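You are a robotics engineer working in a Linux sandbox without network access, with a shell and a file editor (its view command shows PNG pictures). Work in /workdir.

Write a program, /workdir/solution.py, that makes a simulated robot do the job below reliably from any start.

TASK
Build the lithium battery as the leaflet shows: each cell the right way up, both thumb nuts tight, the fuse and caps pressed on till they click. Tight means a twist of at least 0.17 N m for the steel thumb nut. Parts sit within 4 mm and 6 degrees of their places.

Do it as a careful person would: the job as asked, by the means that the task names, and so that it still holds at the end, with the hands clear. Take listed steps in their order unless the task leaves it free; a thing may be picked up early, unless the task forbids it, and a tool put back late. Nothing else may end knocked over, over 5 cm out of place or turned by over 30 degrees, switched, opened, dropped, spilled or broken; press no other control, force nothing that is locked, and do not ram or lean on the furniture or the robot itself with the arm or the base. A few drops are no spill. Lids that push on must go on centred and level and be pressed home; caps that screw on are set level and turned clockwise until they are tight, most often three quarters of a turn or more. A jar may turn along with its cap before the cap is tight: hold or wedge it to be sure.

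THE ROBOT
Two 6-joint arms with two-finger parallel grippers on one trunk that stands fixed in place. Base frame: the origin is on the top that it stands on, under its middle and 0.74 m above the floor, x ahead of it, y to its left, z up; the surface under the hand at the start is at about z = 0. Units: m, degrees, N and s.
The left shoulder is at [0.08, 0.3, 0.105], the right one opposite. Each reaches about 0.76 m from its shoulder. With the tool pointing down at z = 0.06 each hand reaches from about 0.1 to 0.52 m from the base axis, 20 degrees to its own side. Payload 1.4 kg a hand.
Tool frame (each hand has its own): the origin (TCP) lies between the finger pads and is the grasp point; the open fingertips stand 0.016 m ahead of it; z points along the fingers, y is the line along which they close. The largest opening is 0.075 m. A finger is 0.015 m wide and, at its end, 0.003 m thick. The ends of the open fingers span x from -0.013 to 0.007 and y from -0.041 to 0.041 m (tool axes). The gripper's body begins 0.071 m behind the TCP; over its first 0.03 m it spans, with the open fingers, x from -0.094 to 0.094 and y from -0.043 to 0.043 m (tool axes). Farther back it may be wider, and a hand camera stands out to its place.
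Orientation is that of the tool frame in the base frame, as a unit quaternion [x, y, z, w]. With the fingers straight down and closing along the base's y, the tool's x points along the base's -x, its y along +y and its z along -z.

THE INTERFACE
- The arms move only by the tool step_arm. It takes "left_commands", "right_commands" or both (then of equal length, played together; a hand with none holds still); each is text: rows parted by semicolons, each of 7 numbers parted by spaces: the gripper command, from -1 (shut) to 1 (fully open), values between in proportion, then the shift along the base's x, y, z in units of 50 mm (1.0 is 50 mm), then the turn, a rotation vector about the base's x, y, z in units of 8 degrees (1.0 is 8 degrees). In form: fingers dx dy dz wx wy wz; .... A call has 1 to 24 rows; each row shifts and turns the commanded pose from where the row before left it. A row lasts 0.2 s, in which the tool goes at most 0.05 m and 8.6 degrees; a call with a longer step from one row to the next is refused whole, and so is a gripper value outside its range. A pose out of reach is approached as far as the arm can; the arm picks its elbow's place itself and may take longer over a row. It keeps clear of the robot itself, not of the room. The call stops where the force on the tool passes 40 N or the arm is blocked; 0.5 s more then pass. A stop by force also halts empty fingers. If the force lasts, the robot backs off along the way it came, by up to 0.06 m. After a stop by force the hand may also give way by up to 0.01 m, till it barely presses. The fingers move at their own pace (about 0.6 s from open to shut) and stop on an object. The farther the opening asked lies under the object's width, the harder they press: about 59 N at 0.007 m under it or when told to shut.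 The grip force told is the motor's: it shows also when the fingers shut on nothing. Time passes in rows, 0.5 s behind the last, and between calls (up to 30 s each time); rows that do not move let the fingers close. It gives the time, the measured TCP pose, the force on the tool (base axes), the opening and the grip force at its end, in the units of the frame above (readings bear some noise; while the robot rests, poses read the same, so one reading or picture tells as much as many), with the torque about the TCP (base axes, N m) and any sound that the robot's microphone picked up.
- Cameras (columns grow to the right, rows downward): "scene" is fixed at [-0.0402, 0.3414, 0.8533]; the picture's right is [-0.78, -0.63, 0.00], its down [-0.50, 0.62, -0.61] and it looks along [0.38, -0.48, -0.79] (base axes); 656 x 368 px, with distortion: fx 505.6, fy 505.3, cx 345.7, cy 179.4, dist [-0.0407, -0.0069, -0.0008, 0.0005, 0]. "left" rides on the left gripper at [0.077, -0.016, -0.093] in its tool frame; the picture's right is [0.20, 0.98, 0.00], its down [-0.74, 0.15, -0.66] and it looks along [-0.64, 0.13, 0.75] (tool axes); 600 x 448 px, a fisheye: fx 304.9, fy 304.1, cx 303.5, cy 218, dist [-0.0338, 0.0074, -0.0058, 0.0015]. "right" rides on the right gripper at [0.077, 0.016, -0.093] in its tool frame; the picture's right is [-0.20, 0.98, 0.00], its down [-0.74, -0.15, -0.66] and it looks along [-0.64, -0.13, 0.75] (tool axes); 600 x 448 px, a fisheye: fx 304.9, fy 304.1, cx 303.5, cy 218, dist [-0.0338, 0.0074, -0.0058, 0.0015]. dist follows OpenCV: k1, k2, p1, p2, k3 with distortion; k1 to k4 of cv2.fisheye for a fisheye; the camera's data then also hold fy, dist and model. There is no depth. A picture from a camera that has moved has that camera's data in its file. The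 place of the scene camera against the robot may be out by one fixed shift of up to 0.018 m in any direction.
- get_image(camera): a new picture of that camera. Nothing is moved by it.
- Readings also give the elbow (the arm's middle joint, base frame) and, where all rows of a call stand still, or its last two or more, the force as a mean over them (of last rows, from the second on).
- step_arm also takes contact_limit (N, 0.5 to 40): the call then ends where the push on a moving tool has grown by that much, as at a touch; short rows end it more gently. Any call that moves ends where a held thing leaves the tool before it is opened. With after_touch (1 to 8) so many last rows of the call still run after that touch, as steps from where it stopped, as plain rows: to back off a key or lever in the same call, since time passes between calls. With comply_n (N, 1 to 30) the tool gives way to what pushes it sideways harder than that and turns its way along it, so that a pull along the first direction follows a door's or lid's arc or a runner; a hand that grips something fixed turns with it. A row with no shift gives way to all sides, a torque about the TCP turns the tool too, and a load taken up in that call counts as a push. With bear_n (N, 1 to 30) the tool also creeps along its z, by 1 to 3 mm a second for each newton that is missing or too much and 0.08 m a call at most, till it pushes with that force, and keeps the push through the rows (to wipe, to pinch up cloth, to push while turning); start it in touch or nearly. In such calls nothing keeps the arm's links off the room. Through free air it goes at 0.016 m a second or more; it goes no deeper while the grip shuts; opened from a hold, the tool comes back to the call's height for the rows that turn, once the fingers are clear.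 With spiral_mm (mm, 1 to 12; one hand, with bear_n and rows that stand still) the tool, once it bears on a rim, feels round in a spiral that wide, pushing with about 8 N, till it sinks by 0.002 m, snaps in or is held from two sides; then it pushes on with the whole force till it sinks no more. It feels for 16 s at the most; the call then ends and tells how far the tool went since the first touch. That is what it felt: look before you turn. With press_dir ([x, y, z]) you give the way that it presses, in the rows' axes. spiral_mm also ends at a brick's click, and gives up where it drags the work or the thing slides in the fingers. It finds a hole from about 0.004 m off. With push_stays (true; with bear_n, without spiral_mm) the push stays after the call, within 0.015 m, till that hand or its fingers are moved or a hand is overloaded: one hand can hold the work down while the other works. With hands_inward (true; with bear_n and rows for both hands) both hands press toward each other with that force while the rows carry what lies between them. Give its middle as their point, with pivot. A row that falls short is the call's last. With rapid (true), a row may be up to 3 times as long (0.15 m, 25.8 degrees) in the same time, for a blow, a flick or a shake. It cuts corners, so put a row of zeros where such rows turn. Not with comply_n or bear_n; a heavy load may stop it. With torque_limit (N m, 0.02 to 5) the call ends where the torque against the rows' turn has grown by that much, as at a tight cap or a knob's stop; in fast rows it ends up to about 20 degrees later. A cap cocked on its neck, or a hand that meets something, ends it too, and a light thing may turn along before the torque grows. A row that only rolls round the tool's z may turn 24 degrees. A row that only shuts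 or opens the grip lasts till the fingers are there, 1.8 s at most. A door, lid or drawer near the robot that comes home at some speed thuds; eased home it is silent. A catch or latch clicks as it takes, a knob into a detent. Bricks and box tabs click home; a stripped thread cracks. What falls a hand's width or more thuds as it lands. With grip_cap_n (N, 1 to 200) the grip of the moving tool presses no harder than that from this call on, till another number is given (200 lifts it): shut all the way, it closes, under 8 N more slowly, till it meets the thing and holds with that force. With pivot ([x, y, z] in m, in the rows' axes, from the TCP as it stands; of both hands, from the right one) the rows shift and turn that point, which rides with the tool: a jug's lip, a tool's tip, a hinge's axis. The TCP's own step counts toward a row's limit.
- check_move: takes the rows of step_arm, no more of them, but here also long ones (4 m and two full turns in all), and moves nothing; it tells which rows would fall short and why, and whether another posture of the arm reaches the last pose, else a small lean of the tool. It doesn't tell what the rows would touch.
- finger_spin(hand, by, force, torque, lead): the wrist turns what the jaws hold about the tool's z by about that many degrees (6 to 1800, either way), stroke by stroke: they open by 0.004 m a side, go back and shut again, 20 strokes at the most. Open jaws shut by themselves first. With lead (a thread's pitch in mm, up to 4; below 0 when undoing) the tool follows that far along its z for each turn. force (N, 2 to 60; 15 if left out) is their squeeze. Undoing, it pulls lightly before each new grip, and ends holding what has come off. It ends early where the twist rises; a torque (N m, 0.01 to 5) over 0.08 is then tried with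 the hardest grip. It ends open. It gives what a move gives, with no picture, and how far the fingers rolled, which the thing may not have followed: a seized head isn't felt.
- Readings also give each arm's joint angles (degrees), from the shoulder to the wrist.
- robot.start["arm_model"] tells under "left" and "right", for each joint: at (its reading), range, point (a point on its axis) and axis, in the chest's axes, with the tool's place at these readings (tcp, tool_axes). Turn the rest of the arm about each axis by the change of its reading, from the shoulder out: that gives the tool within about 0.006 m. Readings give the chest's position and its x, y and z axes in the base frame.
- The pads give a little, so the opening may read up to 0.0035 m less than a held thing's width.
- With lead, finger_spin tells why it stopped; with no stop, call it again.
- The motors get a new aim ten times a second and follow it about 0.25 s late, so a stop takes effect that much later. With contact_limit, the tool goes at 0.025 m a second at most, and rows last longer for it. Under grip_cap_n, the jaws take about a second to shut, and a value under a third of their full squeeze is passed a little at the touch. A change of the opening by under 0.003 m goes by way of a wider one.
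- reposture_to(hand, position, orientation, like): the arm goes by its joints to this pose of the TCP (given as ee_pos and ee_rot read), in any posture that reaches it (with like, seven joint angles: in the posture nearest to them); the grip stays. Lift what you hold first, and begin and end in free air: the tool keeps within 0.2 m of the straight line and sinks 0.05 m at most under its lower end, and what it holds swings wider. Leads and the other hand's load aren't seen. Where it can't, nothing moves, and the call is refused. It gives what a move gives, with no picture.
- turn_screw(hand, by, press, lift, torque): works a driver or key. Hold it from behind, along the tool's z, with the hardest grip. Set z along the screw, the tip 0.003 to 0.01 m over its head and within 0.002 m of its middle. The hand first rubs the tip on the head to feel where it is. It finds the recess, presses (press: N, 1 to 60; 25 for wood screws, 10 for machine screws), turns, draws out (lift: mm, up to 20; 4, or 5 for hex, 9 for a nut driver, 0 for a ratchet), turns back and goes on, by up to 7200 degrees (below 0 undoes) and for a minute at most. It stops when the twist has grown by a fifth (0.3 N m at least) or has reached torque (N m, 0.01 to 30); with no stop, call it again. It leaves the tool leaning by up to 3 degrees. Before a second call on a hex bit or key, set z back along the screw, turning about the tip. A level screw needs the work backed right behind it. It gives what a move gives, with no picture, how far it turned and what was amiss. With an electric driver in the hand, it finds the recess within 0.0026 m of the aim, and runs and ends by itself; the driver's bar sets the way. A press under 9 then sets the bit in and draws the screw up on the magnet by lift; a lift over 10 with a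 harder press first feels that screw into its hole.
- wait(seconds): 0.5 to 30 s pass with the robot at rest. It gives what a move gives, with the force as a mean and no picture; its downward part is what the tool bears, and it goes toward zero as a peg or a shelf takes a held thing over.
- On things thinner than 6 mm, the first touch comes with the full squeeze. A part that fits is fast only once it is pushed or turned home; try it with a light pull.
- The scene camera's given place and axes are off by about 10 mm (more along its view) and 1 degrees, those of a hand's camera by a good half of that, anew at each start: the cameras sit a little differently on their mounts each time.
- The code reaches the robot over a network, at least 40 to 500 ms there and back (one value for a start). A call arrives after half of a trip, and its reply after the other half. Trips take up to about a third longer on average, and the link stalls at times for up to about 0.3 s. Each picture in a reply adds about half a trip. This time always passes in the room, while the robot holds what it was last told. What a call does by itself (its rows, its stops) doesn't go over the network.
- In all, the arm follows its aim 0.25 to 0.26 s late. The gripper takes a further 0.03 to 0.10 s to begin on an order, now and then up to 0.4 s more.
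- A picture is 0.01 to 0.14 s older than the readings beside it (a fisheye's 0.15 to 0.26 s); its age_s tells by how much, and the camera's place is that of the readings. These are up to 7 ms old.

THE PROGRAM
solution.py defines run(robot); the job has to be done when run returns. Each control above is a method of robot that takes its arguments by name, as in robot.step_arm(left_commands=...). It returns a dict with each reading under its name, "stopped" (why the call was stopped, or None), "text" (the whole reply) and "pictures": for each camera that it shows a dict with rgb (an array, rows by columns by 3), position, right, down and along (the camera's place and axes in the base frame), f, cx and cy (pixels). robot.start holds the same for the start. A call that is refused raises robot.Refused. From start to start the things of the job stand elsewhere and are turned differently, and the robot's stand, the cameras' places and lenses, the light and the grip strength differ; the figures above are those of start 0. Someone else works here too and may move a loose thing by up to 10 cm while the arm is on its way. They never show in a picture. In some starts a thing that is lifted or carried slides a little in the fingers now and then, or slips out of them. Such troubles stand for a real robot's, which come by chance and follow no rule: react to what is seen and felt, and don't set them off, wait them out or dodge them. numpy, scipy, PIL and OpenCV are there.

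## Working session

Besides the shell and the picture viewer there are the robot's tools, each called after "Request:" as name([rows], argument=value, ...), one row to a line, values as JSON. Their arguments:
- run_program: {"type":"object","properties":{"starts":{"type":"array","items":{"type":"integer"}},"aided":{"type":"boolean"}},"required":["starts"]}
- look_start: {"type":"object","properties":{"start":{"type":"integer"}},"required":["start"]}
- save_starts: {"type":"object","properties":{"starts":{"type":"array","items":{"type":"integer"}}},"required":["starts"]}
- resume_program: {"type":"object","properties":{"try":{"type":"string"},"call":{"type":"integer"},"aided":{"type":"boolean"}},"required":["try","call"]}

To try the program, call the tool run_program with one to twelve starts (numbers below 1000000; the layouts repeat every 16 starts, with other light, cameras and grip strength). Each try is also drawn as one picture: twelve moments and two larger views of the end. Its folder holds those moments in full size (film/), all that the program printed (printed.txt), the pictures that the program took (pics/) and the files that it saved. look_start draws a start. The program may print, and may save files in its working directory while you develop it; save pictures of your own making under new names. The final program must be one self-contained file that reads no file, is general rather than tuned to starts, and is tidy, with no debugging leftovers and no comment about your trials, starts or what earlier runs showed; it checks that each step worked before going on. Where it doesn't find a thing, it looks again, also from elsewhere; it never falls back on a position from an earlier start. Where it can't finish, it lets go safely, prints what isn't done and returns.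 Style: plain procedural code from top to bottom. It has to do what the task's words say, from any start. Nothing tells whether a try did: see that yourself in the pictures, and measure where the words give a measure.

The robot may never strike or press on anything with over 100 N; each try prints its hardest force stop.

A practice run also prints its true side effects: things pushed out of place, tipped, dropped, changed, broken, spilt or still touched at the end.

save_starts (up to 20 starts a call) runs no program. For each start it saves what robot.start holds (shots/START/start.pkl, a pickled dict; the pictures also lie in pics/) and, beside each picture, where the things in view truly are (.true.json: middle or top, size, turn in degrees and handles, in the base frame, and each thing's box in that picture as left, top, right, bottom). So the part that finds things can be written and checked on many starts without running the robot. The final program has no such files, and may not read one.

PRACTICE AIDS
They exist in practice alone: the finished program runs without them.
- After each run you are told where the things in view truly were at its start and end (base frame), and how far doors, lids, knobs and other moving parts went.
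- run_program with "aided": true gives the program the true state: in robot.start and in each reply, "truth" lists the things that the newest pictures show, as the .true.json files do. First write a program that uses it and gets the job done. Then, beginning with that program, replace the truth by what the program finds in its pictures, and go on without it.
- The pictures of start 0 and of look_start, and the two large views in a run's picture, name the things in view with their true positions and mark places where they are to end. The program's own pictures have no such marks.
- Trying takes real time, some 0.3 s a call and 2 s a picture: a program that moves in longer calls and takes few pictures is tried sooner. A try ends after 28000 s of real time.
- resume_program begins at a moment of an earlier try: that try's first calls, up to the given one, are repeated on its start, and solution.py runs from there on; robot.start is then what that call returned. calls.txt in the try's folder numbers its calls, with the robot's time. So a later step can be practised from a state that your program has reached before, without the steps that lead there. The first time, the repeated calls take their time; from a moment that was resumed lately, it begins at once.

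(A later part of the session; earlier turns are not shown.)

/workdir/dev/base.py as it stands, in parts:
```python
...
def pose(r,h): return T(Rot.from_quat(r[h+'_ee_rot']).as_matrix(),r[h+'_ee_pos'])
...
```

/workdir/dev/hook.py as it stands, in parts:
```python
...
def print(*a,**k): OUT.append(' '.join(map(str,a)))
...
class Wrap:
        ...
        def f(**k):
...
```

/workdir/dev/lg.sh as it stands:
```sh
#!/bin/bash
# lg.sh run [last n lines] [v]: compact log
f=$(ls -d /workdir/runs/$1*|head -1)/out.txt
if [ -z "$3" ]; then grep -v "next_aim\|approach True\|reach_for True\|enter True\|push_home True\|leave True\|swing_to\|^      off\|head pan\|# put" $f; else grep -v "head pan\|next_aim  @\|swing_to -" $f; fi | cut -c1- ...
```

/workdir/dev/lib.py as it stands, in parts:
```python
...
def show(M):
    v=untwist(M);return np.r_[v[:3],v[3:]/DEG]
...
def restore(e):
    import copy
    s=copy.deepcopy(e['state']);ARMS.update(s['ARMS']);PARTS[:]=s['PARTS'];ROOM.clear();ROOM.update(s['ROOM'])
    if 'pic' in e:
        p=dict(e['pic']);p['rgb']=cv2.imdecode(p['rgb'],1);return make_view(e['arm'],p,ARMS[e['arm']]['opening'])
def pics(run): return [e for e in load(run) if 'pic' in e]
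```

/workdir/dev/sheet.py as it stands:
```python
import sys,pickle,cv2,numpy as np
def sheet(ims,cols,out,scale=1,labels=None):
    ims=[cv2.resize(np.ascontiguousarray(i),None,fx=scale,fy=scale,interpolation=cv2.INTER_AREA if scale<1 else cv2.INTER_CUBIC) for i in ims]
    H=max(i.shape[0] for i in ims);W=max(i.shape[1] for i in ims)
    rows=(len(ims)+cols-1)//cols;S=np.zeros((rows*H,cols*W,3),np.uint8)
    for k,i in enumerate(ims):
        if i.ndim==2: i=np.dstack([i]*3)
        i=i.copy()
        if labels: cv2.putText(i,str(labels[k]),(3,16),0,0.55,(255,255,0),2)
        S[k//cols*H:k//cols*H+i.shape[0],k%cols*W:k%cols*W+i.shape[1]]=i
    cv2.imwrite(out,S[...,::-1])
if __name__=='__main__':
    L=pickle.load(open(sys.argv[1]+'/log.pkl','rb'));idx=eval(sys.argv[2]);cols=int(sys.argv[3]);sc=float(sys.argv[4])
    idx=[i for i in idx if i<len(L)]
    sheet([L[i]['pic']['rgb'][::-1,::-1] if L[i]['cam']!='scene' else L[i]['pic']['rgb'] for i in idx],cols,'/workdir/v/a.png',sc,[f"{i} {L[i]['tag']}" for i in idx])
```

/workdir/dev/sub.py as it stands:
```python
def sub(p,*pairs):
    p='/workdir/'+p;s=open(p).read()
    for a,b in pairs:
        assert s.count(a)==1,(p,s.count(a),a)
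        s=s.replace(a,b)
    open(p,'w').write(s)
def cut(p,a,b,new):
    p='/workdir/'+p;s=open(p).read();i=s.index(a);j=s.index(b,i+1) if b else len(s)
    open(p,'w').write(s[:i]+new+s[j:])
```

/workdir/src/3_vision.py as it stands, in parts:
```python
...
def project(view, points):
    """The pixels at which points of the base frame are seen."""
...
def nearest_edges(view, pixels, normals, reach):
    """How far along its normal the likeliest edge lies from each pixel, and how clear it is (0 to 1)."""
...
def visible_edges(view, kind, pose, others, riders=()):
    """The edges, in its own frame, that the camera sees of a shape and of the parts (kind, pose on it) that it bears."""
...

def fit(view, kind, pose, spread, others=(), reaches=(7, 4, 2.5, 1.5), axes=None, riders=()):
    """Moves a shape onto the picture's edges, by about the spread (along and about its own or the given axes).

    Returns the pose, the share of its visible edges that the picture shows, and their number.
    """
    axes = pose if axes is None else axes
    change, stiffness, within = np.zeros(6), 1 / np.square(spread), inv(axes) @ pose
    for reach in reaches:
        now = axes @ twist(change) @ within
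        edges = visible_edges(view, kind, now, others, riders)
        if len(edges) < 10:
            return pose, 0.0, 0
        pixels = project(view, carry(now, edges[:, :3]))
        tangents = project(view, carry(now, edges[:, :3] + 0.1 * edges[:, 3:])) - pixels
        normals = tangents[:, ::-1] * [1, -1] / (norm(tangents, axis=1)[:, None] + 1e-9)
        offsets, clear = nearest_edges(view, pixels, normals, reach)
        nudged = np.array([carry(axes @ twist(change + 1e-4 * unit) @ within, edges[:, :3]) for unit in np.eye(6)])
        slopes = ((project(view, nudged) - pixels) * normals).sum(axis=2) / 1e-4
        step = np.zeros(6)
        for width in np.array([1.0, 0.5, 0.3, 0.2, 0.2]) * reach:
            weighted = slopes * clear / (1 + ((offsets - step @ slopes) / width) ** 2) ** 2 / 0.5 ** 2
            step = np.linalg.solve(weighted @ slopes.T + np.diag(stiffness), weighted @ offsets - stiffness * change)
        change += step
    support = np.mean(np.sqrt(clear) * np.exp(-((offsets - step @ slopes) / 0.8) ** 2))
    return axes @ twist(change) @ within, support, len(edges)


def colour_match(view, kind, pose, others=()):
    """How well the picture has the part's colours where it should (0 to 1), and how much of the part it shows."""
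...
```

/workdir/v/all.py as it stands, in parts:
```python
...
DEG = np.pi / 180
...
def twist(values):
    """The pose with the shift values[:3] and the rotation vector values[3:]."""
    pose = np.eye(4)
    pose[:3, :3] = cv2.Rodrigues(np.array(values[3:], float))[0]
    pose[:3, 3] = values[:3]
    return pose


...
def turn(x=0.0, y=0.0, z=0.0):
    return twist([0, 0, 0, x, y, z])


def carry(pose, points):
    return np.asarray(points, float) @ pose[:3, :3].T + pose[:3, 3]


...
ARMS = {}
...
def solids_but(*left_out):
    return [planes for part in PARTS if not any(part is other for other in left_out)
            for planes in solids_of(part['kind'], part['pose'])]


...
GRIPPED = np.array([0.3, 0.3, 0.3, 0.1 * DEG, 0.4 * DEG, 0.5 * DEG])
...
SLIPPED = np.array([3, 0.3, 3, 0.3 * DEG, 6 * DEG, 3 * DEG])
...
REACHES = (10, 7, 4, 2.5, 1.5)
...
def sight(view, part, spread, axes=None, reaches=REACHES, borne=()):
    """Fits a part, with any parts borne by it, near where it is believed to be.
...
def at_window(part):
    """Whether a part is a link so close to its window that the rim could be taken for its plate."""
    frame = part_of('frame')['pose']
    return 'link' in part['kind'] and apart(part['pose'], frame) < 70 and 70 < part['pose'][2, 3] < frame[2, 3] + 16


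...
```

```bash
cd /workdir; cat dev/hook.py dev/sl.py dev/st.py dev/map.py; ls runs | tail -30
```

```text
# ---- development hooks (not part of the final program)
import builtins
OUT=[]
def print(*a,**k): OUT.append(' '.join(map(str,a)))
import pickle,copy,time,base64,zlib,traceback
np.set_printoptions(suppress=True,linewidth=220,precision=1)
LIMIT=[1e9];TAIL=4;LOG=[];CALLS=[0];NP=[0];T0=time.time()
def show(M):
    v=untwist(M);return np.r_[v[:3],v[3:]/DEG]
class Wrap:
    def __init__(s,r): s.r=r;s.start=r.start;s.Refused=r.Refused
    def __getattr__(s,n):
        def f(**k):
            assert CALLS[0]<LIMIT[0],'dev limit'
            r=getattr(s.r,n)(**k);CALLS[0]+=1
            if n=='get_image': NP[0]+=1;s.pic=r['pictures'][k['camera']]
            else:
                s.last=r
                if r.get('stopped'): print('  STOP@%d'%CALLS[0],r['stopped'])
                for l in r['text'].split('\n'):
                    if not l.startswith(('t:','left','right','chest','stop')) and l.strip(): print('  TEXT@%d'%CALLS[0],l[:300])
            return r
        return f
def state(): return copy.deepcopy(dict(ARMS=ARMS,PARTS=PARTS,ROOM=ROOM,BARE=BARE_BENCH,FAILED=FAILED,calls=CALLS[0]))
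_look=look
def look(robot,arm):
    import sys
    v=_look(robot,arm);p=dict(robot.pic);p['rgb']=cv2.imencode('.png',p['rgb'])[1]
    LOG.append(dict(tag=sys._getframe(1).f_code.co_name,arm=arm,pic=p,state=state()));return v
def mark(tag):
    LOG.append(dict(tag=tag,state=state()));print('# %s call %d pic %d t %.0f cpu %.0f'%(tag,CALLS[0],sum('pic' in e for e in LOG),time.time()-T0,time.process_time()))
def run(robot):
    w=Wrap(robot)
    try:
        if 'STATE' in globals():
            s=pickle.loads(zlib.decompress(base64.b64decode(STATE)));ARMS.update(s['ARMS']);PARTS[:]=s['PARTS'];ROOM.update(s['ROOM']);CALLS[0]=s['calls'];BARE_BENCH[:]=s.get('BARE',BENCH);FAILED[:]=s.get('FAILED',[])
            for a in ARMS.values(): a.setdefault('aim',a['joints']+PLAY*a['heading'])
        dev(w)
    except Exception: print(traceback.format_exc()[-1500:])
    open('out.txt','w').write('\n'.join(OUT)+'\n');builtins.print('\n'.join(l[:200] for l in OUT[-TAIL:]))
    pickle.dump(LOG,open('log.pkl','wb'))
exec(open('/workdir/dev/lib.py').read())
for run in sys.argv[1:]:
  for k,e in enumerate(pics(run)):
    a=e['arm'];h=e['state']['ARMS'][a]['held']
    if h is None or e['state']['ARMS'][a]['opening']<4 or e['tag']=='pick': continue
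    v=restore(e);part=ARMS[a]['held'];tool=v['tool'];part['pose']=tool@part['in hand']
    _,s,n=sight(v,part,GRIPPED/10,tool,REACHES[-2:]);up=tool@turn(y=-np.arcsin(tool[2,0]));o=''
    for spread,m in((SUNK,1.3),(SLIPPED,1.7)):
        p,s2,n2=sight(v,part,spread,up,(20,14,*REACHES))
        if s2>0.4 and s2*n2>m*s*n+8:
            print(run[-2:],k,e['tag'],part['kind'],'z%.0f'%part['pose'][2,3],'old %.2f %d new %.2f %d'%(s,n,s2,n2),m,show(inv(up)@p@inv(part['pose'])@up).round(1),flush=True);break
import glob,sys,re,collections,numpy as np
np.set_printoptions(suppress=True,precision=1,linewidth=200)
T=collections.defaultdict(list);N=collections.defaultdict(list);D=collections.defaultdict(list)
for f in sorted(sum([glob.glob('/workdir/runs/%s*/out.txt'%r) for r in sys.argv[1:]],[])):
    kind=None;ine=False
    for l in open(f):
        if l.startswith('# put'): kind=l.split(' call')[0][6:].replace('plus ','').replace('minus ','').replace('red ','').replace('black ','')
        if 'approach True' in l: ine=True;tries=0;offs=[];aim=np.zeros(2)
        elif ine and 'next_aim [' in l: aim=np.array(l.split('[')[1].split(']')[0].split(),float)
        elif ine and l.startswith('      off'): offs.append(np.array(l.split('[')[1].split(']')[0].split(),float))
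        elif ine and 'height_over' in l:
            tries+=1
            if len(offs)>1: N[kind]+=[o[:2]-aim for o in offs[:-1]];D[kind].append(np.r_[offs[-2][:2]-aim,offs[-1][:2]-aim,offs[-1][2]])
            offs=[]
        elif ine and l.startswith('  enter'): ine=False;T[kind].append(str(tries)+('' if 'True' in l else 'F'))
for k in T:
    print(k,' '.join(T[k]));print('   nudge rms',np.sqrt(np.mean(np.square(N[k]),0)),'median',np.median(np.linalg.norm(N[k],axis=1)).round(1),'n/try %.1f'%(len(N[k])/len(D[k])))
# map.py run:tag[:k] ... : plan view of the believed state
exec(open('/workdir/dev/lib.py').read())
def plan_map(extra=()):
    im=np.full((620,1100,3),255,np.uint8);px=lambda p:(np.c_[450-p[:,1],640-p[:,0]]).astype(np.int32)
    for a in SIDE: cv2.circle(im,tuple(px(foot(a)[None])[0]),55,(150,150,150),2);cv2.circle(im,tuple(px(foot(a)[None])[0]),450,(200,200,200),1)
    g=level_grid(np.arange(20,640,4.),np.arange(-650,450,4.),5).reshape(-1,3)
    for pl in ROOM.values():
        for u in px(g[(g@pl[:,:3].T+pl[:,3]).max(1)<0]): im[np.clip(u[1],0,619),np.clip(u[0],0,1099)]=0
    for p in PARTS:
        for pr in SHAPES[p['kind']]: cv2.polylines(im,[px(carry(p['pose'],corners(pr,0)))],True,(0,0,200) if p['seat'] is None else (0,130,0),1)
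        if p['seat'] is None: cv2.putText(im,p['kind'],tuple(px(p['pose'][None,:3,3])[0]+[12,-12]),0,0.5,(200,0,0),1)
    for t,o in extra:
        for pr in (PALM,CAMERA,WRIST_BODY): cv2.polylines(im,[cv2.convexHull(px(carry(t,np.vstack([corners(pr,pr[5]),corners(pr,pr[6])]))))],True,(200,0,200),1)
    return im
if __name__=='__main__':
  ims=[];lab=[]
  for a in sys.argv[1:]:
    r,c=a.split(':');L=load(os.environ['R']+'_start'+r);e=min(L,key=lambda e:abs(e['state']['calls']-int(c)));restore({'state':e['state']});ims.append(plan_map([(tool_of(a),30) for a in SIDE]));lab.append(a)
  sheet(ims,2,'/workdir/v/a.png',0.7,lab)
026_start0
027_start0
028_start0
029_start0
030_start0
031_start0
032_start0
033_start0
034_start0
035_start0
036_start0
037_start48
037_start49
037_start50
038_start48
038_start52
038_start53
038_start58
039_start65
039_start66
039_start67
039_start68
039_start69
039_start70
039_start71
039_start72
039_start73
039_start75
039_start76
039_start77
```

```bash
cd /workdir; for s in 68; do dev/lg.sh 039_start$s | cut -c1-160; done; ls runs/039_start68
```

```text
  survey True [('holder', 357, -48), ('frame', 234, -278), ('cover', 462, -305), ('plus cell', 403, 114), ('minus cell', 391,
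# begin plus cell call 29 pic 13 t 133 cpu 25
  pick True plus cell left c0.93 tilt-8 w31.0 [ 0.6  0.   1.6 -0.   0.1  0.2] @39
    height_over 2.5 [-1.1 -0.5  2.1 -0.3  1.6  0.1] @54
    height_over -0.2 [-0.4 -0.4 -0.3 -0.2 -0.1  0. ] @56
# begin minus cell call 60 pic 26 t 224 cpu 30
  pick True minus cell left c1.20 tilt-16 w30.9 [-0.7 -0.  -1.1  0.  -0.  -0.1] @71
    height_over 10.2 [-0.7 -0.3 10.  -0.8  0.7 -0. ] @82
    height_over 0.4 [-0.   0.5  0.4  0.2 -0.1  0.2] @84
# begin plus cell call 88 pic 37 t 302 cpu 35
  pick True plus cell left c0.89 tilt10 w31.3 [-0.9  0.2  0.3 -0.   0.3 -0.2] @99
    height_over 7.4 [ 0.5 -0.5  7.1 -0.7 -0.7  0.2] @113
    height_over -0.0 [ 0.4 -0.3 -0.1 -0.1  0.   0.2] @115
# begin minus cell call 119 pic 49 t 372 cpu 40
  pick True minus cell left c1.37 tilt-8 w31.3 [-0.4 -0.1 -1.2  0.1 -0.  -0.3] @130
    height_over 9.0 [ 0.4 -0.4  8.8 -0.9  0.4 -0. ] @144
    height_over -0.5 [ 0.7 -0.1 -0.5 -0.  -0.1 -0. ] @146
# begin plus cell call 150 pic 61 t 470 cpu 48
  pick True plus cell left c1.23 tilt-16 w30.7 [-0.2 -0.  -0.1 -0.   0.5  0. ] @163
    height_over 13.1 [-0.1 -0.9 12.9  0.2  0.7 -0.3] @172
    height_over 0.1 [-0.3 -0.5 -0.   0.5 -0.  -0.3] @174
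# begin minus cell call 178 pic 71 t 552 cpu 54
  pick True minus cell right c1.48 tilt-24 w31.1 [ 2.3  0.1  1.8 -0.1 -0.   0.7] @194
    SLID [-1.2 -0.1 -0.4 -0.   1.  -0. ] z153 @196
    height_over 12.4 [-1.   0.3 12.2  0.2  0.9  0.4] @203
    height_over -0.1 [-0.5  0.5 -0.2 -0.1  0.4  0.4] @205
# begin plus cell call 209 pic 81 t 655 cpu 64
  pick True plus cell right c1.24 tilt-8 w30.7 [ 0.3  0.   1.1 -0.1  0.1  0.2] @221
    height_over 13.3 [-0.1 -0.  13.1  0.4  0.5  0.2] @236
    height_over -0.2 [ 0.3 -0.2 -0.3  0.2  0.1 -0.1] @238
# begin minus cell call 242 pic 94 t 762 cpu 79
  pick True minus cell left c1.56 tilt-16 w30.6 [-0.1  0.  -0.3 -0.   0.3  0.3] @253
    height_over 11.9 [-0.7 -0.1 11.8 -0.2  0.4  0.2] @266
    height_over 0.3 [-0.5 -0.4  0.3 -0.  -0.   0.2] @268
# begin frame call 272 pic 106 t 857 cpu 90
  pick True frame right c1.49 tilt10 w11.3 [ 0.2 -0.   0.9  0.5 -0.1  0.4] @283
    height_over 35.5 [-1.6 -1.1 34.6 -0.7  0.3 -0.1] @297
    height_over 31.7 [-0.9 -1.  30.8 -0.7 -0.2 -0.3] @301
    SLID [ 0.2  0.   0.4 -0.1 -0.1  0.4] z77 @303
    watch False holds True @303
  push_home False @303
    height_over 31.2 [-0.3 -1.3 30.4 -0.7 -0.2  0. ] @320
    watch False holds True @322
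  push_home False @322
  set_down True @336
  free_hand None @337
  search True @337
  STOP@347 stopped in row 10 (right hand): the held thing left the tool; the commanded pose is now the measured one
  pick False frame right c1.84 tilt20 w0.0  @347
  free_hand None @348
  search True @348
  pick True frame right c1.84 tilt20 w11.5 [ 0.3  0.  -1.3  0.1 -0.4  0.1] @359
    height_over 28.4 [-0.9  0.8 27.3  1.2  0.1 -0.2] @370
    height_over 1.1 [-0.5  0.3  0.2 -0.5 -0.3  0.3] @372
# begin wide link call 376 pic 143 t 1319 cpu 182
  pick True wide link left c1.30 tilt-16 w27.6 [ 0.2  0.  -1.  -0.   0.4  0.3] @390
    height_over 9.1 [ 0.  -2.5  9.  -0.2 -0.1  0.2] @406
    height_over 0.8 [-0.4  0.6  0.3 -0.8  0.3  0.2] @414
    height_over 0.1 [-0.3  0.6 -0.1 -0.2 -0.1  0.2] @416
# begin red link call 420 pic 160 t 1408 cpu 186
  pick True red link left c1.19 tilt-8 w12.3 [-0.7  0.1 -1.3  0.   0.3 -0.4] @431
    height_over 2.1 [ 1.  -0.9  1.6 -1.   0.1  0.6] @440
    height_over 0.1 [ 0.9 -0.1  0.1  0.  -0.   0.4] @442
# begin black link call 446 pic 170 t 1459 cpu 189
  pick True black link right c0.88 tilt-0 w12.9 [-0.3 -0.1 -0.8 -0.  -0.2  0.4] @459
    SLID [ 0.6  0.1 -0.8  0.1 -1.  -0.2] z157 @462
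    height_over 3.5 [-1.1 -0.8  3.2 -0.5  0.   0.3] @473
    height_over 0.1 [-0.4  0.1  0.1  0.1  0.1  0.3] @475
# begin cover call 479 pic 182 t 1518 cpu 191
  pick True cover right c1.36 tilt-16 w51.5 [ 1.   0.2 -1.5  0.4  0.2 -0. ] @494
  glance False @498
    watch False holds True @498
  approach False @498
  glance False @504
    watch False holds True @504
  approach False @504
  set_down True @517
  free_hand None @518
  search True @518
  pick True cover right c1.48 tilt-24 w51.4 [ 0.5  0.1 -1.  -0.1 -0.2  0.1] @529
  glance False @534
    watch False holds True @534
  approach False @534
  glance False @540
    watch False holds True @540
  approach False @540
  set_down True @553
  free_hand None @554
  search True @554
  STOP@564 stopped in row 9 (right hand): the held thing left the tool; the commanded pose is now the measured one
  pick False cover right c1.01 tilt-8 w0.3  @564
  free_hand None @565
  search True @565
  pick True cover right c1.01 tilt-0 w12.2 [ 0.3  0.5 -0.4 -0.  -0.   0.1] @575
  set_down True @585
  pick True cover right c1.00 tilt-16 w12.2 [-0.9 -0.4  0.4  0.  -0.3 -0.3] @597
  glance True @603
    height_over 10.6 [ 2.5  0.2  9.6  0.2 -0.6  0.2] @609
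    height_over -0.3 [ 0.9  0.4 -0.6  0.1  0.1  0.1] @611
# begin nut call 615 pic 225 t 1736 cpu 210
  pick True nut left c0.96 tilt10 w22.4 [-0.8 -0.  -0.5 -0.  -0.2 -0. ] @628
  gauge True [-3.3  0.  21.5] @634
    height_over 2.9 [-0.4 -0.5  2.8  0.  -0.   0.3] @641
    height_over 0.2 [-1.  -0.9  0.1 -0.3  0.4  0.7] @643
# begin nut call 647 pic 236 t 1810 cpu 213
  pick True nut right c0.87 tilt-8 w22.3 [-0.1 -0.3  0.9  0.  -0.4  0. ] @659
  gauge True [ 2.8  0.1 20.1] @665
    height_over 7.1 [ 2.4  0.8  7.   0.1 -0.2  0. ] @674
    height_over 7.1 [-0.1  3.8  7.   0.2 -0.3  0.2] @680
    height_over -0.2 [-0.1  0.7 -0.3 -0.4  0.8  0.1] @690
    height_over -0.2 [-0.   0.8 -0.3 -0.1  0.3 -0. ] @692
# fasten call 696 pic 256 t 1917 cpu 219
  run_nut False right 4.2 range 240 @739
  STOP@810 stopped in row 23 (left hand): the held thing left the tool; the commanded pose is now the measured one
  run_nut True left 9.0 range 157 @810
  run_nut False left -0.6 range 157 @818
  STOP@847 stopped in row 18 (right hand): the held thing left the tool; the commanded pose is now the measured one
  run_nut True right 5.0 range 240 @847
  tighten True @858
  tighten True @871
# begin fuse call 874 pic 264 t 2509 cpu 223
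  pick True fuse right c1.03 tilt10 w21.0 [-1.2 -0.   1.   0.   0.2 -0.1] @886
  gauge True [-3.9  0.2 30.3] @892
    height_over 4.0 [-0.3 -0.6  3.9  0.6  0.3  0.2] @905
  TEXT@906 heard: snap
    height_over -0.0 [-0.3 -0.6 -0.1 -0.3  0.4  0.2] @907
# begin red cap call 911 pic 278 t 2599 cpu 228
  pick True red cap left c1.12 tilt10 w19.7 [ 0.3 -0.   0.8  0.   0.2  0. ] @924
  gauge True [-0.4 -0.2 20. ] @930
    height_over 2.0 [ 2.3 -0.5  1.7 -0.9 -1.5  0.3] @941
  TEXT@942 heard: snap
    height_over 0.6 [ 1.2 -0.1  0.6 -0.1  0.2  0.2] @943
# begin black cap call 947 pic 291 t 2686 cpu 233
  pick True black cap right c1.32 tilt20 w19.4 [-0.2 -0.3  0.   0.  -0.4  0. ] @959
    SLID [-0.2 -0.   4.1 -0.   0.8 -0. ] z103 @964
  gauge True [-4.6 -0.6 19.5] @965
    height_over 2.3 [ 1.8  0.5  2.1  0.8 -1.5  0.1] @974
  TEXT@975 heard: snap
    height_over 0.7 [-0.3 -0.3  0.6  0.   0.3  0.2] @976
The battery is built.
# end call 982 pic 303 t 2779 cpu 237
calls.txt
film
film.png
log.pkl
out.txt
pics
printed.txt
solution.py
```

```bash
cd /workdir; dev/lg.sh 039_start69 1000 v | awk '/begin wide link/,/begin cover/' | cut -c1-110 | head -120
```

```text
# begin wide link call 318 pic 118 t 1130 cpu 127
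  reach_for True @328
  pick True wide link right c1.04 tilt-16 w15.3 [ 1.3 -0.   1.3 -0.   0.4 -0.1] @331
# put wide link call 331 pic 122 t 1154 cpu 128
      off [-4.7  1.  69.2  4.5  2.   0.8] F [0.9 0.9 0.3] @334
      off [ 0.2  0.9 19.9  0.5  0.3 -0.4] F [-0.4 -0.1  0.5] @336
  approach True @336
      off [ 0.8  1.6 11.2  0.3 -0.1 -0.5] F [-0.2 -0.8 -1.2] @339
      off [-0.6  1.  11.1  0.2  0.1 -0.1] F [ 0.   0.2 -0.6] @341
      off [-0.5 -1.3 11.1 -0.3  0.1  0.2] F [ 0.6 -0.6 -0.8] @343
      off [ 0.2 -1.8 12.4  0.  -0.1  0.2] F [-0.3 -0.3 -2. ] @345
      off [-0.3  1.2  9.   0.2 -0.3  0.2] F [-0.3  0.   2.2] @347
    height_over 9.3 [-0.3  1.2  9.   0.2 -0.3  0.2] @347
    next_aim [-1.5  1. ] @347
      off [-2.1  0.7 11.2 -0.   0.1 -0. ] F [-0.1  0.9 -1. ] @349
      off [-1.6  2.9  9.   0.3 -0.2 -0.2] F [0.3 0.4 2.9] @351
    height_over 9.3 [-1.6  2.9  9.   0.3 -0.2 -0.2] @351
    next_aim [ 1.5 -1. ] @351
      off [-0.3  1.3 10.3  0.1 -0.2 -0. ] F [ 1.   0.5 -1.2] @353
      off [ 1.2 -1.  13.1  0.3  0.1 -0.1] F [1.  1.2 0. ] @355
      off [ 2.  -1.1  9.2  0.2  0.1  0. ] F [1.2 0.1 3.8] @357
    height_over 9.3 [ 2.  -1.1  9.2  0.2  0.1  0. ] @357
    next_aim [-1. -2.] @357
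      off [ 0.7 -1.7 10.   0.2  0.  -0.4] F [ 0.3 -0.3 -2.1] @359
      off [-0.4 -1.2 14.5  0.2  0.  -0.3] F [ 1.   0.6 -0.2] @361
      off [-1.9 -2.9 11.9 -0.1 -0.   0.1] F [-1.7 -0.5 -1.7] @363
      off [-2.  -1.1 11.3  0.3 -0.   0.2] F [ 0.5  0.7 -0.9] @365
      off [-1.5 -0.9  9.   0.2 -0.1 -0.1] F [ 1.1 -1.   3.4] @367
    height_over 9.1 [-1.5 -0.9  9.   0.2 -0.1 -0.1] @367
    next_aim [1. 2.] @367
      off [-0.8 -0.4 11.  -0.1  0.   0.3] F [-1.  -0.6 -1.2] @369
      off [ 1.9  3.  12.6  0.1 -0.1  0.2] F [-1.2 -0.1 -1.2] @371
      off [ 1.8  3.7 12.5  0.1 -0.1 -0.2] F [-0.7  0.  -1.2] @373
      off [-0.3  2.8 12.  -0.1  0.  -0.1] F [ 1.1  1.4 -0.6] @375
      off [0.6 2.2 9.2 0.4 0.2 0.3] F [-0.5  0.5  2.6] @377
    height_over 9.5 [0.6 2.2 9.2 0.4 0.2 0.3] @377
    next_aim [-3.  -0.5] @377
      off [-1.5 -1.4  9.3 -0.  -0.1  0.2] F [ 1.3 -0.1 -0.3] @379
      off [-3.1 -0.7 13.3  0.2  0.2 -0.3] F [-1.9 -1.  -1.7] @381
      off [-3.4 -0.5  8.5 -0.1 -0.4  0.2] F [ 0.  -0.2  2.3] @383
    height_over 8.8 [-3.4 -0.5  8.5 -0.1 -0.4  0.2] @383
    next_aim [3.  0.5] @383
      off [ 2.5  1.  10.6 -0.2 -0.1  0.1] F [ 0.8 -0.2 -2.3] @385
      off [ 2.6  0.5  8.8 -0.  -0.1  0.3] F [ 1.  -0.1  3.7] @387
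    height_over 8.9 [ 2.6  0.5  8.8 -0.  -0.1  0.3] @387
    next_aim [-1.  3.] @387
      off [-1.2  2.5 12.4  0.2 -0.1  0. ] F [-0.9 -1.3 -1.6] @389
      off [-2.5  4.5  9.   0.4  0.   0.4] F [-0.6  0.4  3.7] @391
    height_over 9.2 [-2.5  4.5  9.   0.4  0.   0.4] @391
    next_aim [ 1. -3.] @392
      off [-1.3 -0.5  9.3 -0.   0.2  0.1] F [ 0.6 -0.4 -1.2] @394
      off [ 0.8 -3.1 11.6  0.1 -0.1  0.2] F [ 0.4  0.1 -0.8] @396
      off [ 1.2 -4.   9.3 -0.   0.2 -0.2] F [ 0.  -0.7  4. ] @398
    height_over 9.5 [ 1.2 -4.   9.3 -0.   0.2 -0.2] @398
    next_aim [-3.5  2. ] @399
      off [-2.9  2.3 14.   0.6  0.  -0.2] F [-1.3 -0.4 -2. ] @401
      off [-4.   4.   9.   0.5 -0.1 -0.1] F [1.2 1.2 4.1] @403
    height_over 9.3 [-4.   4.   9.   0.5 -0.1 -0.1] @403
  enter False @404
      off [-3.   1.2 73.2  4.7  0.7  0.1] F [-1.1  0.6 -1.6] @408
      off [ 1.5  1.4 23.1  0.5  0.3  0. ] F [ 0.3  0.8 -1.1] @410
  approach True @410
      off [ 0.2  0.9  9.1  0.1 -0.1 -0.2] F [ 0.3  0.4 -1.2] @413
      off [-0.3 -0.9 10.9 -0.2  0.  -0.1] F [-0.5 -0.7 -0.9] @415
      off [-0.9 -0.2  8.7 -0.2 -0.1  0.4] F [ 0.9 -0.2  1.3] @417
    height_over 8.9 [-0.9 -0.2  8.7 -0.2 -0.1  0.4] @417
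    next_aim [-1.5  1. ] @417
      off [-1.7  1.2 12.6  0.1  0.   0.2] F [-0.9  1.2 -1. ] @419
      off [-2.4  2.1  9.   0.2  0.1 -0.3] F [0.4 0.7 2. ] @421
    height_over 9.2 [-2.4  2.1  9.   0.2  0.1 -0.3] @421
    next_aim [ 1.5 -1. ] @421
      off [-0.5  0.2 11.   0.1  0.   0.3] F [ 1.5  0.4 -0.4] @423
      off [ 0.9 -0.4 12.7  0.2  0.1  0.1] F [0.5 0.8 0.2] @425
      off [ 2.5 -1.   8.9  0.2  0.  -0.2] F [0.2 0.4 2.9] @427
    height_over 9.0 [ 2.5 -1.   8.9  0.2  0.  -0.2] @427
    next_aim [-1. -2.] @427
      off [ 0.1 -1.6 11.3  0.2 -0.1 -0.3] F [-1.1 -0.8 -0.3] @429
      off [-0.8 -3.3 11.4 -0.2  0.1  0.2] F [ 0.  -1.1 -2.2] @431
      off [-2.1 -0.4 14.2  0.4  0.2 -0.2] F [-0.7 -0.6 -1.2] @433
      off [-1.2 -2.  12.   0.1 -0.1  0.1] F [ 0.2  0.5 -0.5] @435
      off [-1.  -0.8  8.8  0.4 -0.2 -0.2] F [-0.5  0.7  3.9] @437
    height_over 9.1 [-1.  -0.8  8.8  0.4 -0.2 -0.2] @437
    next_aim [1. 2.] @437
      off [ 0.   0.7 10.4  0.1 -0.   0.1] F [-2.1 -0.6 -1.1] @439
      off [ 0.1  3.8 13.6  0.6  0.2  0. ] F [-2.2 -1.2 -3.2] @441
      off [ 1.9  3.1 12.4  0.1 -0.   0. ] F [-1.1 -0.1 -1.7] @443
      off [ 2.   2.3 11.5 -0.2 -0.1 -0.1] F [ 0.7 -0.2 -1.5] @445
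      off [ 0.9  2.9  9.1  0.4 -0.2  0. ] F [-1.4  0.   3. ] @447
    height_over 9.3 [ 0.9  2.9  9.1  0.4 -0.2  0. ] @447
    next_aim [-3.  -0.5] @447
      off [-1.8 -0.5  9.2 -0.1 -0.  -0.3] F [-0.2 -0.7 -1.5] @449
      off [-2.6 -0.1 12.6 -0.   0.  -0.1] F [-1.1  1.  -1.4] @451
      off [-4.  -0.1  8.7  0.3 -0.3  0.4] F [-1.   0.   1.9] @453
    height_over 9.1 [-4.  -0.1  8.7  0.3 -0.3  0.4] @453
    next_aim [3.  0.5] @453
      off [ 1.   0.7 11.8  0.1 -0.   0.4] F [ 0.4  1.2 -1.4] @455
      off [ 2.4 -0.4 11.9 -0.1  0.   0.2] F [-0.4  0.4 -1.1] @457
      off [ 3.   0.6 12.5  0.1 -0.   0. ] F [-1.5 -0.6 -1.5] @459
      off [ 3.5  1.   8.9 -0.   0.  -0.1] F [1.1 0.9 2.5] @461
    height_over 8.9 [ 3.5  1.   8.9 -0.   0.  -0.1] @461
    next_aim [-1.  3.] @461
      off [ 1.4  4.1 11.5  0.  -0.1 -0.2] F [-0.5  0.7 -1.1] @463
      off [-2.1  2.8 12.4  0.   0.1 -0.1] F [-1.  -0.2 -1.4] @465
      off [-2.1  4.3 12.7  0.2  0.1 -0.1] F [-0.5 -0.9 -1. ] @467
      off [-1.5  4.5 12.4  0.2 -0.1 -0.1] F [ 1.2  0.3 -1. ] @469
      off [-1.2  3.3  9.   0.4  0.   0.1] F [ 1.1 -0.5  4.6] @471
    height_over 9.2 [-1.2  3.3  9.   0.4  0.   0.1] @471
    next_aim [ 1. -3.] @471
      off [-0.4 -1.7 10.3  0.3  0.1  0.1] F [ 1.3  1.2 -0.7] @473
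      off [ 1.2 -5.3 11.3 -0.2  0.1  0. ] F [ 0.5 -0.5 -1.3] @475
      off [ 2.2 -4.6 12.6 -0.1 -0.1 -0. ] F [-0.8  0.7 -0.1] @477
      off [ 1.3 -2.2 12.2  0.3  0.1  0.1] F [-1.3  0.5 -1.8] @479
      off [ 1.7 -2.3  9.5  0.2 -0.  -0. ] F [ 0.6 -0.4  3.2] @481
    height_over 9.6 [ 1.7 -2.3  9.5  0.2 -0.  -0. ] @481
    next_aim [-3.5  2. ] @481
      off [-2.3  2.1 11.6 -0.  -0.1 -0.1] F [ 0.1  0.  -1. ] @483
      off [-2.9  2.3 11.6 -0.1 -0.3 -0. ] F [-0.4 -0.5  0. ] @485
      off [-5.9  2.8  9.1  0.2  0.1  0.2] F [-1.  -0.1  3.1] @487
    height_over 9.2 [-5.9  2.8  9.1  0.2  0.1  0.2] @487
  enter False @488
```

```bash
cd /workdir; cp -r src /workdir/dev/src_039; python3 - <<'E'
exec(open('dev/sub.py').read())
sub('src/3_vision.py',
('''def fit(view, kind, pose, spread''','''def in_pixels(view, pose, edges):
    """Where the edges of a shape in this pose are seen, and their normals there."""
    pixels = project(view, carry(pose, edges[:, :3]))
    tangents = project(view, carry(pose, edges[:, :3] + 0.1 * edges[:, 3:])) - pixels
    return pixels, tangents[:, ::-1] * [1, -1] / (norm(tangents, axis=1)[:, None] + 1e-9)


def found_edges(offsets, clear):
    return np.sqrt(clear) * np.exp(-(offsets / 0.8) ** 2)


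def telling_edges(view, kind, pose, rival, others):
    """How well the picture shows each edge of this pose that would lie elsewhere in the rival pose."""
    edges = visible_edges(view, kind, pose, others)
    if len(edges) < 10:
        return np.zeros(0)
    pixels, normals = in_pixels(view, pose, edges)
    moved = np.abs(((project(view, carry(rival, edges[:, :3])) - pixels) * normals).sum(axis=1)) > 1.5
    return found_edges(*nearest_edges(view, pixels, normals, 1.5))[moved]


def fit(view, kind, pose, spread'''),
('''        pixels = project(view, carry(now, edges[:, :3]))
        tangents = project(view, carry(now, edges[:, :3] + 0.1 * edges[:, 3:])) - pixels
        normals = tangents[:, ::-1] * [1, -1] / (norm(tangents, axis=1)[:, None] + 1e-9)
''','''        pixels, normals = in_pixels(view, now, edges)
'''),
('''    support = np.mean(np.sqrt(clear) * np.exp(-((offsets - step @ slopes) / 0.8) ** 2))
    return axes @ twist(change) @ within, support, len(edges)''','''    return axes @ twist(change) @ within, found_edges(offsets - step @ slopes, clear).mean(), len(edges)'''))
E
cat > dev/sl2.py <<'E'
exec(open('/workdir/dev/lib.py').read())
def best_slide(view,part,others):
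    tool=view['tool'];upright = tool @ turn(y=-np.arcsin(tool[2, 0]));within=inv(upright)@part['pose']
    F=[]
    for x,z,p in itertools.product((0,-6,6,-12,12),(0,6),(0,-14,14,-28,28)):
        if abs(p)>20 and x: continue
        F.append(fit(view,part['kind'],upright@twist([x,0,z,0,p*DEG,0])@within,SLIPPED,others,(10,7,4),upright))
    F.sort(key=lambda f:-f[1]*f[2])
    F=[fit(view,part['kind'],f[0],SLIPPED,others,(4,2.5,1.5),upright) for f in F[:4]]
    return max(F,key=lambda f:f[1]*f[2]),upright
for run in sys.argv[1:]:
  cur=None;t0=time.time();ns=0;n0=0
  for k,e in enumerate(pics(run)):
    a=e['arm'];h=e['state']['ARMS'][a]['held']
    if h is None or e['state']['ARMS'][a]['opening']<4: continue
    v=restore(e);part=ARMS[a]['held'];tool=v['tool'];fresh=e['tag']=='pick'
    if fresh or cur is None: cur=part['in hand'];sup=2
    part['pose']=tool@cur;others=solids_but(part);n0+=1
    old,s,n=sight(v,part,GRIPPED,tool) if fresh else sight(v,part,GRIPPED/10,tool,REACHES[-2:])
    if fresh: cur=inv(tool)@old
    if s>0.85*sup: continue
    ns+=1
    (p,s2,n2),up=best_slide(v,part,others)
    A=telling_edges(v,part['kind'],old,p,others);B=telling_edges(v,part['kind'],p,old,others)
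    acc=B.sum()>2*A.sum()+6
    if fresh: sup=s
    if B.sum()>1.5*A.sum()+4:
        print(run[-2:],'c%d'%e['state']['calls'],e['tag'][:4],part['kind'],'z%.0f'%part['pose'][2,3],'old %.2f %d new %.2f %d'%(s,n,s2,n2),'A %.0f/%d B %.0f/%d'%(A.sum(),len(A),B.sum(),len(B)),'col %.2f %.2f'%(colour_match(v,part['kind'],old,others)[0],colour_match(v,part['kind'],p,others)[0]),show(inv(up)@p@inv(part['pose'])@up)[[0,2,4,5]].round(1),'ACC' if acc else '',flush=True)
    if acc and not at_window(part): cur=inv(tool)@p;sup=s2
  print(run,'pics',n0,'searches',ns,'t %.0f'%(time.time()-t0))
E
export OMP_NUM_THREADS=1; (timeout 550 python3 dev/sl2.py 039_start69 039_start66 039_start65 > v/s1.txt 2>&1 &) ; timeout 550 python3 dev/sl2.py 039_start73 039_start70 039_start68 > v/s2.txt 2>&1; sleep 20; cat v/s1.txt v/s2.txt | cut -c1-150
```

```text
69 c134 pick plus cell z151 old 0.49 96 new 0.76 96 A 2/11 B 11/18 col 0.59 0.61 [ 0.6 -0.4  0.1 -5.3] 
69 c141 watc plus cell z27 old 0.40 96 new 0.61 86 A 1/11 B 7/13 col 0.52 0.53 [ 0.4 -0.5 -0.   6.7] 
69 c143 watc plus cell z31 old 0.42 96 new 0.64 88 A 1/12 B 7/14 col 0.52 0.53 [ 0.3 -0.3  0.   6.4] 
69 c145 watc plus cell z19 old 0.39 78 new 0.62 82 A 4/20 B 14/27 col 0.49 0.59 [ 1.3 -1.3  1.5  7.5] ACC
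69 c331 pick wide link z159 old 0.43 225 new 0.79 198 A 19/104 B 66/95 col 0.63 0.78 [-10.6  -1.6  -0.3  -0.5] ACC
69 c375 watc wide link z88 old 0.61 198 new 0.67 197 A 7/17 B 16/17 col 0.99 0.99 [ 1.6 -1.6  0.5  0.1] 
69 c413 watc wide link z85 old 0.59 195 new 0.71 196 A 0/5 B 5/5 col 0.99 0.98 [ 1.4 -1.2  0.2 -0.1] 
69 c465 watc wide link z88 old 0.58 198 new 0.69 197 A 2/10 B 10/10 col 0.99 0.98 [ 1.4 -1.3  0.3 -0.1] ACC
69 c516 watc wide link z98 old 0.54 219 new 0.69 214 A 30/66 B 58/66 col 0.94 0.95 [-1.   0.3  0.5 -0.1] 
69 c523 watc wide link z75 old 0.43 126 new 0.35 254 A 40/94 B 78/199 col 0.91 0.66 [ 19.3 -11.7 -10.2   0.7] 
69 c554 watc red link z78 old 0.31 54 new 0.56 144 A 17/53 B 81/144 col 0.73 0.78 [ 1.5 -7.9  1.8  0.8] ACC
69 c556 watc red link z74 old 0.34 58 new 0.45 124 A 12/43 B 45/106 col 0.70 0.74 [-1.2 -8.7 14.9  0.5] ACC
69 c588 watc black link z82 old 0.28 59 new 0.58 134 A 7/28 B 15/38 col 0.80 0.80 [ 1.3 -3.9  3.5 -0.6] 
69 c590 watc black link z81 old 0.24 58 new 0.59 125 A 6/25 B 16/42 col 0.80 0.80 [ 1.4 -3.9  3.5 -0.4] 
69 c592 watc black link z80 old 0.20 58 new 0.61 130 A 5/28 B 27/53 col 0.81 0.80 [ 1.4 -3.9  3.7  0. ] ACC
69 c594 watc black link z80 old 0.20 58 new 0.61 132 A 5/28 B 25/53 col 0.81 0.80 [ 1.4 -3.9  3.6 -0.1] ACC
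69 c598 watc black link z148 old 0.40 141 new 0.66 141 A 23/67 B 40/65 col 0.82 0.82 [ 1.7 -4.2  3.3  0.2] 
69 c600 watc black link z93 old 0.38 141 new 0.48 155 A 23/89 B 40/103 col 0.81 0.81 [  9.5   6.1 -26.    4.8] 
69 c603 watc black link z84 old 0.32 141 new 0.52 140 A 6/34 B 14/36 col 0.80 0.82 [ 0.2 -3.2  6.1 -0.4] 
69 c605 watc black link z77 old 0.19 37 new 0.49 121 A 7/36 B 43/87 col 0.79 0.71 [ 6.  -9.2 -0.6  1.6] ACC
69 c607 watc black link z74 old 0.23 31 new 0.19 137 A 7/31 B 23/127 col 0.77 0.66 [17.2  0.5 44.9 10.1] ACC
039_start69 pics 194 searches 102 t 78
66 c351 watc wide link z85 old 0.52 221 new 0.60 225 A 2/49 B 46/50 col 0.97 0.97 [ 0.9 -2.   1.3 -0.2] ACC
66 c433 watc black link z93 old 0.34 142 new 0.68 139 A 18/83 B 67/82 col 0.84 0.85 [-1.6  0.1  2.2 -0.3] ACC
66 c460 watc black link z85 old 0.47 118 new 0.68 147 A 44/77 B 70/101 col 0.85 0.87 [ 5.4 -2.  -5.7  2.3] 
66 c495 watc black link z86 old 0.46 139 new 0.69 137 A 1/10 B 9/10 col 0.85 0.86 [-0.9  1.  -0.2  1.4] 
66 c497 watc black link z86 old 0.46 139 new 0.68 136 A 3/14 B 11/12 col 0.78 0.78 [-0.9  1.1 -0.2  1.6] 
66 c499 watc black link z87 old 0.45 139 new 0.67 137 A 2/14 B 12/15 col 0.85 0.85 [-0.1  0.3 -0.7  1.7] ACC
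66 c501 watc black link z84 old 0.46 139 new 0.71 129 A 3/16 B 13/15 col 0.86 0.85 [-0.3  0.5 -0.6  1.7] ACC
66 c505 watc black link z86 old 0.50 139 new 0.71 148 A 30/69 B 51/67 col 0.82 0.83 [ 4.9 -3.3 -5.3  2.7] 
66 c518 watc black link z95 old 0.46 139 new 0.71 137 A 4/17 B 15/17 col 0.85 0.85 [-0.2  0.2 -0.   2.1] ACC
66 c527 watc black link z85 old 0.55 126 new 0.67 141 A 5/28 B 21/35 col 0.79 0.76 [ 2.2 -1.2 -2.9  0.6] ACC
66 c583 watc black link z84 old 0.45 96 new 0.69 140 A 7/25 B 23/35 col 0.83 0.81 [ 2.5 -1.8 -3.2  1.6] ACC
66 c590 watc black link z86 old 0.48 137 new 0.69 137 A 1/7 B 6/7 col 0.86 0.85 [ 0.1  0.6 -1.4  1.9] 
66 c604 set_ black link z36 old 0.45 137 new 0.66 140 A 6/30 B 19/33 col 0.86 0.88 [ 2.1  0.3 -3.9  1.9] ACC
66 c624 pick black link z151 old 0.68 143 new 0.74 198 A 59/100 B 122/164 col 0.88 0.77 [-8.   6.3 51.   0.1] 
66 c628 watc black link z96 old 0.38 143 new 0.66 143 A 25/89 B 63/88 col 0.84 0.82 [ 0.6  0.  -5.2 -0.2] ACC
66 c637 watc black link z77 old 0.41 51 new 0.51 147 A 18/45 B 72/136 col 0.81 0.75 [ 5.  -8.9 -0.1  0.2] ACC
039_start66 pics 190 searches 98 t 69
65 c272 watc minus cell z39 old 0.45 94 new 0.63 95 A 28/71 B 48/77 col 0.51 0.29 [  0.9  -4.  -24.4   6.6] 
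039_start65 pics 101 searches 51 t 29
73 c172 watc plus cell z20 old 0.57 74 new 0.82 77 A 7/17 B 16/17 col 0.67 0.80 [ 0.2 -0.3  2.3  1.4] 
73 c174 watc plus cell z6 old 0.53 60 new 0.82 61 A 0/6 B 5/6 col 0.84 0.84 [-0.2  0.1  2.  -0.2] 
73 c275 pick frame z135 old 0.20 416 new 0.93 351 A 72/386 B 289/314 col 0.77 1.00 [  5.7   5.4 -34.3   0.7] ACC
73 c332 watc frame z126 old 0.59 352 new 0.91 351 A 1/10 B 10/10 col 0.86 0.86 [ 0.1 -0.1  0.1 -0.3] ACC
039_start73 pics 143 searches 67 t 68
70 c44 pick plus cell z146 old 0.48 96 new 0.68 99 A 6/21 B 15/18 col 0.69 0.61 [-2.3  1.  -0.7 -4.6] 
70 c372 watc wide link z79 old 0.50 138 new 0.55 231 A 37/84 B 92/167 col 0.97 0.96 [ 2.3 -6.9  0.5  0. ] ACC
70 c374 watc wide link z77 old 0.46 165 new 0.44 250 A 54/138 B 92/210 col 0.96 0.67 [12.9 -9.3 -2.2 -0.2] 
70 c415 pick red link z149 old 0.60 143 new 0.67 141 A 3/18 B 12/18 col 0.75 0.75 [ 1.  -1.8  0.1  0.2] 
70 c419 watc red link z94 old 0.47 143 new 0.60 140 A 1/11 B 7/11 col 0.61 0.64 [ 0.2 -0.7  0.7  0.5] 
70 c422 watc red link z89 old 0.50 143 new 0.65 141 A 3/22 B 18/22 col 0.61 0.61 [ 0.3  0.  -0.6  0.5] ACC
70 c424 watc red link z90 old 0.49 143 new 0.65 141 A 1/11 B 8/11 col 0.61 0.61 [ 0.3 -0.6  0.3  0.5] ACC
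70 c426 watc red link z82 old 0.18 46 new 0.35 175 A 7/33 B 57/156 col 0.54 0.57 [ 14.6 -10.9  14.6  -1.1] ACC
70 c428 watc red link z75 old 0.40 53 new 0.59 51 A 3/15 B 10/15 col 0.45 0.45 [ 1.1 -1.8  0.9  0.3] 
70 c445 pick black link z148 old 0.44 84 new 0.37 194 A 37/86 B 61/167 col 0.59 0.39 [13.7  2.4 -1.3 -8.7] 
70 c458 watc black link z80 old 0.27 35 new 0.39 106 A 8/31 B 34/91 col 0.63 0.56 [ 3.1 -6.1 13.4  6.4] ACC
70 c460 watc black link z80 old 0.25 43 new 0.53 93 A 10/36 B 23/53 col 0.63 0.62 [ 6.8 -9.2 -2.2  0.2] 
70 c473 watc black link z88 old 0.36 86 new 0.50 115 A 15/48 B 28/75 col 0.66 0.65 [  8.5  -2.9 -18.3   3.9] 
70 c475 watc black link z81 old 0.31 53 new 0.49 84 A 11/35 B 23/51 col 0.63 0.56 [ 1.5 -6.8  7.6 -3.8] 
70 c477 watc black link z80 old 0.28 54 new 0.53 87 A 6/25 B 21/42 col 0.63 0.56 [ 0.5 -5.7  9.  -1.4] ACC
70 c479 watc black link z80 old 0.25 53 new 0.49 86 A 5/28 B 25/48 col 0.63 0.55 [ 2.8 -8.5  7.4 -1.9] ACC
70 c481 watc black link z79 old 0.26 52 new 0.49 90 A 3/27 B 20/44 col 0.62 0.53 [ 4.  -9.1  4.8 -1.2] ACC
70 c486 set_ black link z32 old 0.35 86 new 0.56 104 A 6/34 B 26/48 col 0.59 0.61 [-0.1 -1.6  3.5  3.2] ACC
70 c519 watc black link z78 old 0.37 43 new 0.72 105 A 13/31 B 69/88 col 0.79 0.77 [ 5.8 -7.1 -4.1  0.3] ACC
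70 c521 watc black link z75 old 0.32 47 new 0.71 95 A 15/46 B 67/95 col 0.76 0.67 [ 5.1 -9.5 -3.3 -0.1] ACC
70 c825 pick fuse z147 old 0.56 92 new 0.74 99 A 27/59 B 51/65 col 0.65 0.37 [-4.8  3.9 30.3  2.3] 
70 c827 watc fuse z145 old 0.46 92 new 0.81 94 A 19/57 B 55/66 col 0.64 0.41 [-11.3   7.1  30.5  -0.1] ACC
70 c945 watc fuse z115 old 0.68 94 new 0.75 97 A 1/14 B 7/15 col 0.41 0.37 [ 4.  -3.4 -0.1 -0.2] 
70 c1009 pick black cap z148 old 0.37 41 new 0.50 50 A 8/22 B 20/39 col 0.94 0.74 [ 10.7 -12.4 -10.5   8.7] 
039_start70 pics 240 searches 86 t 54
68 c196 watc minus cell z153 old 0.35 105 new 0.74 107 A 7/39 B 27/41 col 0.85 0.86 [ 1.3 -0.1  0.  -0.1] ACC
68 c322 watc frame z76 old 0.43 366 new 0.94 367 A 1/53 B 53/54 col 0.99 0.98 [-0.2 -0.3 -0.1 -0.5] ACC
68 c390 pick wide link z147 old 0.53 226 new 0.74 227 A 20/41 B 35/41 col 0.93 0.92 [ 1.2 -0.3 -0.1  0.2] 
68 c402 watc wide link z87 old 0.42 227 new 0.73 205 A 7/20 B 16/20 col 0.94 0.95 [ 1.5 -1.   0.2 -0.1] 
68 c440 watc red link z77 old 0.40 58 new 0.63 109 A 21/53 B 55/91 col 0.68 0.65 [ 6.  -8.2 -3.8  0.8] ACC
68 c442 watc red link z75 old 0.42 59 new 0.65 101 A 20/50 B 61/93 col 0.65 0.65 [ 5.6 -9.3 -4.2  0.3] ACC
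68 c462 watc black link z158 old 0.27 143 new 0.67 148 A 12/74 B 57/74 col 0.82 0.82 [-0.4  1.2  1.3  0.2] ACC
68 c475 watc black link z75 old 0.49 62 new 0.43 135 A 19/48 B 41/96 col 0.76 0.75 [-7.4 -3.1 29.4  0.5] 
68 c628 pick nut z147 old 0.51 38 new 0.69 39 A 0/6 B 5/6 col 0.63 0.62 [-2.   1.1  2.1 -2.3] 
68 c959 pick black cap z147 old 0.34 41 new 0.53 41 A 3/20 B 9/20 col 0.96 0.96 [-1.3 -0.8  2.1 -1.2] 
68 c964 gaug black cap z99 old 0.18 34 new 0.39 57 A 6/34 B 18/53 col 0.99 0.89 [ 7.1 -0.9 19.   1.7] ACC
039_start68 pics 188 searches 65 t 51
```

```bash
cd /workdir; export OMP_NUM_THREADS=1; dev/lg.sh 039_start70 | awk '/begin fuse/,/begin red cap/' | cut -c1-100 | head -50; R=039 CROP=220,400,120,280 RAW=1 python3 dev/multi.py 4 0.7 70:820,825,827,833 68:884,886,888,892
```

```text
# begin fuse call 813 pic 242 t 2274 cpu 187
  pick True fuse right c1.35 tilt-24 w20.9 [-0.2  0.4  0.2 -0.   0.1  0.2] @825
  gauge True [10.2  0.7 28.7] @831
    SLID [-0.   5.7  1.  10.9  0.  -0. ] z106 @844
    height_over 10.1 [-0.4  3.4  8.7 10.3 -0.   0.3] @844
    height_over 5.9 [-0.1  1.7  5.8  0.2  0.2 -0.3] @854
    height_over 7.4 [-0.6 -1.2  7.4  0.1  0.   0.2] @864
    height_over 5.6 [-0.2  1.7  5.6  0.2  0.1 -0.1] @874
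    height_over 6.0 [-0.2  1.7  5.9  0.3  0.2  0.1] @884
    height_over 6.0 [-0.2  1.7  5.9  0.2  0.4 -0.2] @894
    height_over 7.2 [ 0.2 -0.3  7.1  0.   0.1  0.1] @904
    height_over 9.7 [ 2.2  0.5  9.6  0.6 -0.1 -0.1] @914
    height_over 9.7 [-5.1  1.1  9.5  0.5  0.6  0.1] @924
    height_over 9.7 [-2.1  0.9  9.6  0.4  0.3 -0.1] @935
  enter False @935
  gauge True [ 3.2  0.4 32.4] @943
    SLID [-0.  -2.8  0.1 -4.9  0.   0. ] z119 @945
    height_over 6.2 [-0.2 -1.7  6.1 -0.3  0.2 -0.1] @952
    height_over 3.7 [-0.   0.9  3.6 -0.2 -0.3 -0.1] @958
  TEXT@959 heard: snap
    height_over -0.4 [-0.   0.8 -0.5  0.3 -0.2 -0.3] @960
# begin red cap call 964 pic 310 t 2694 cpu 208
```

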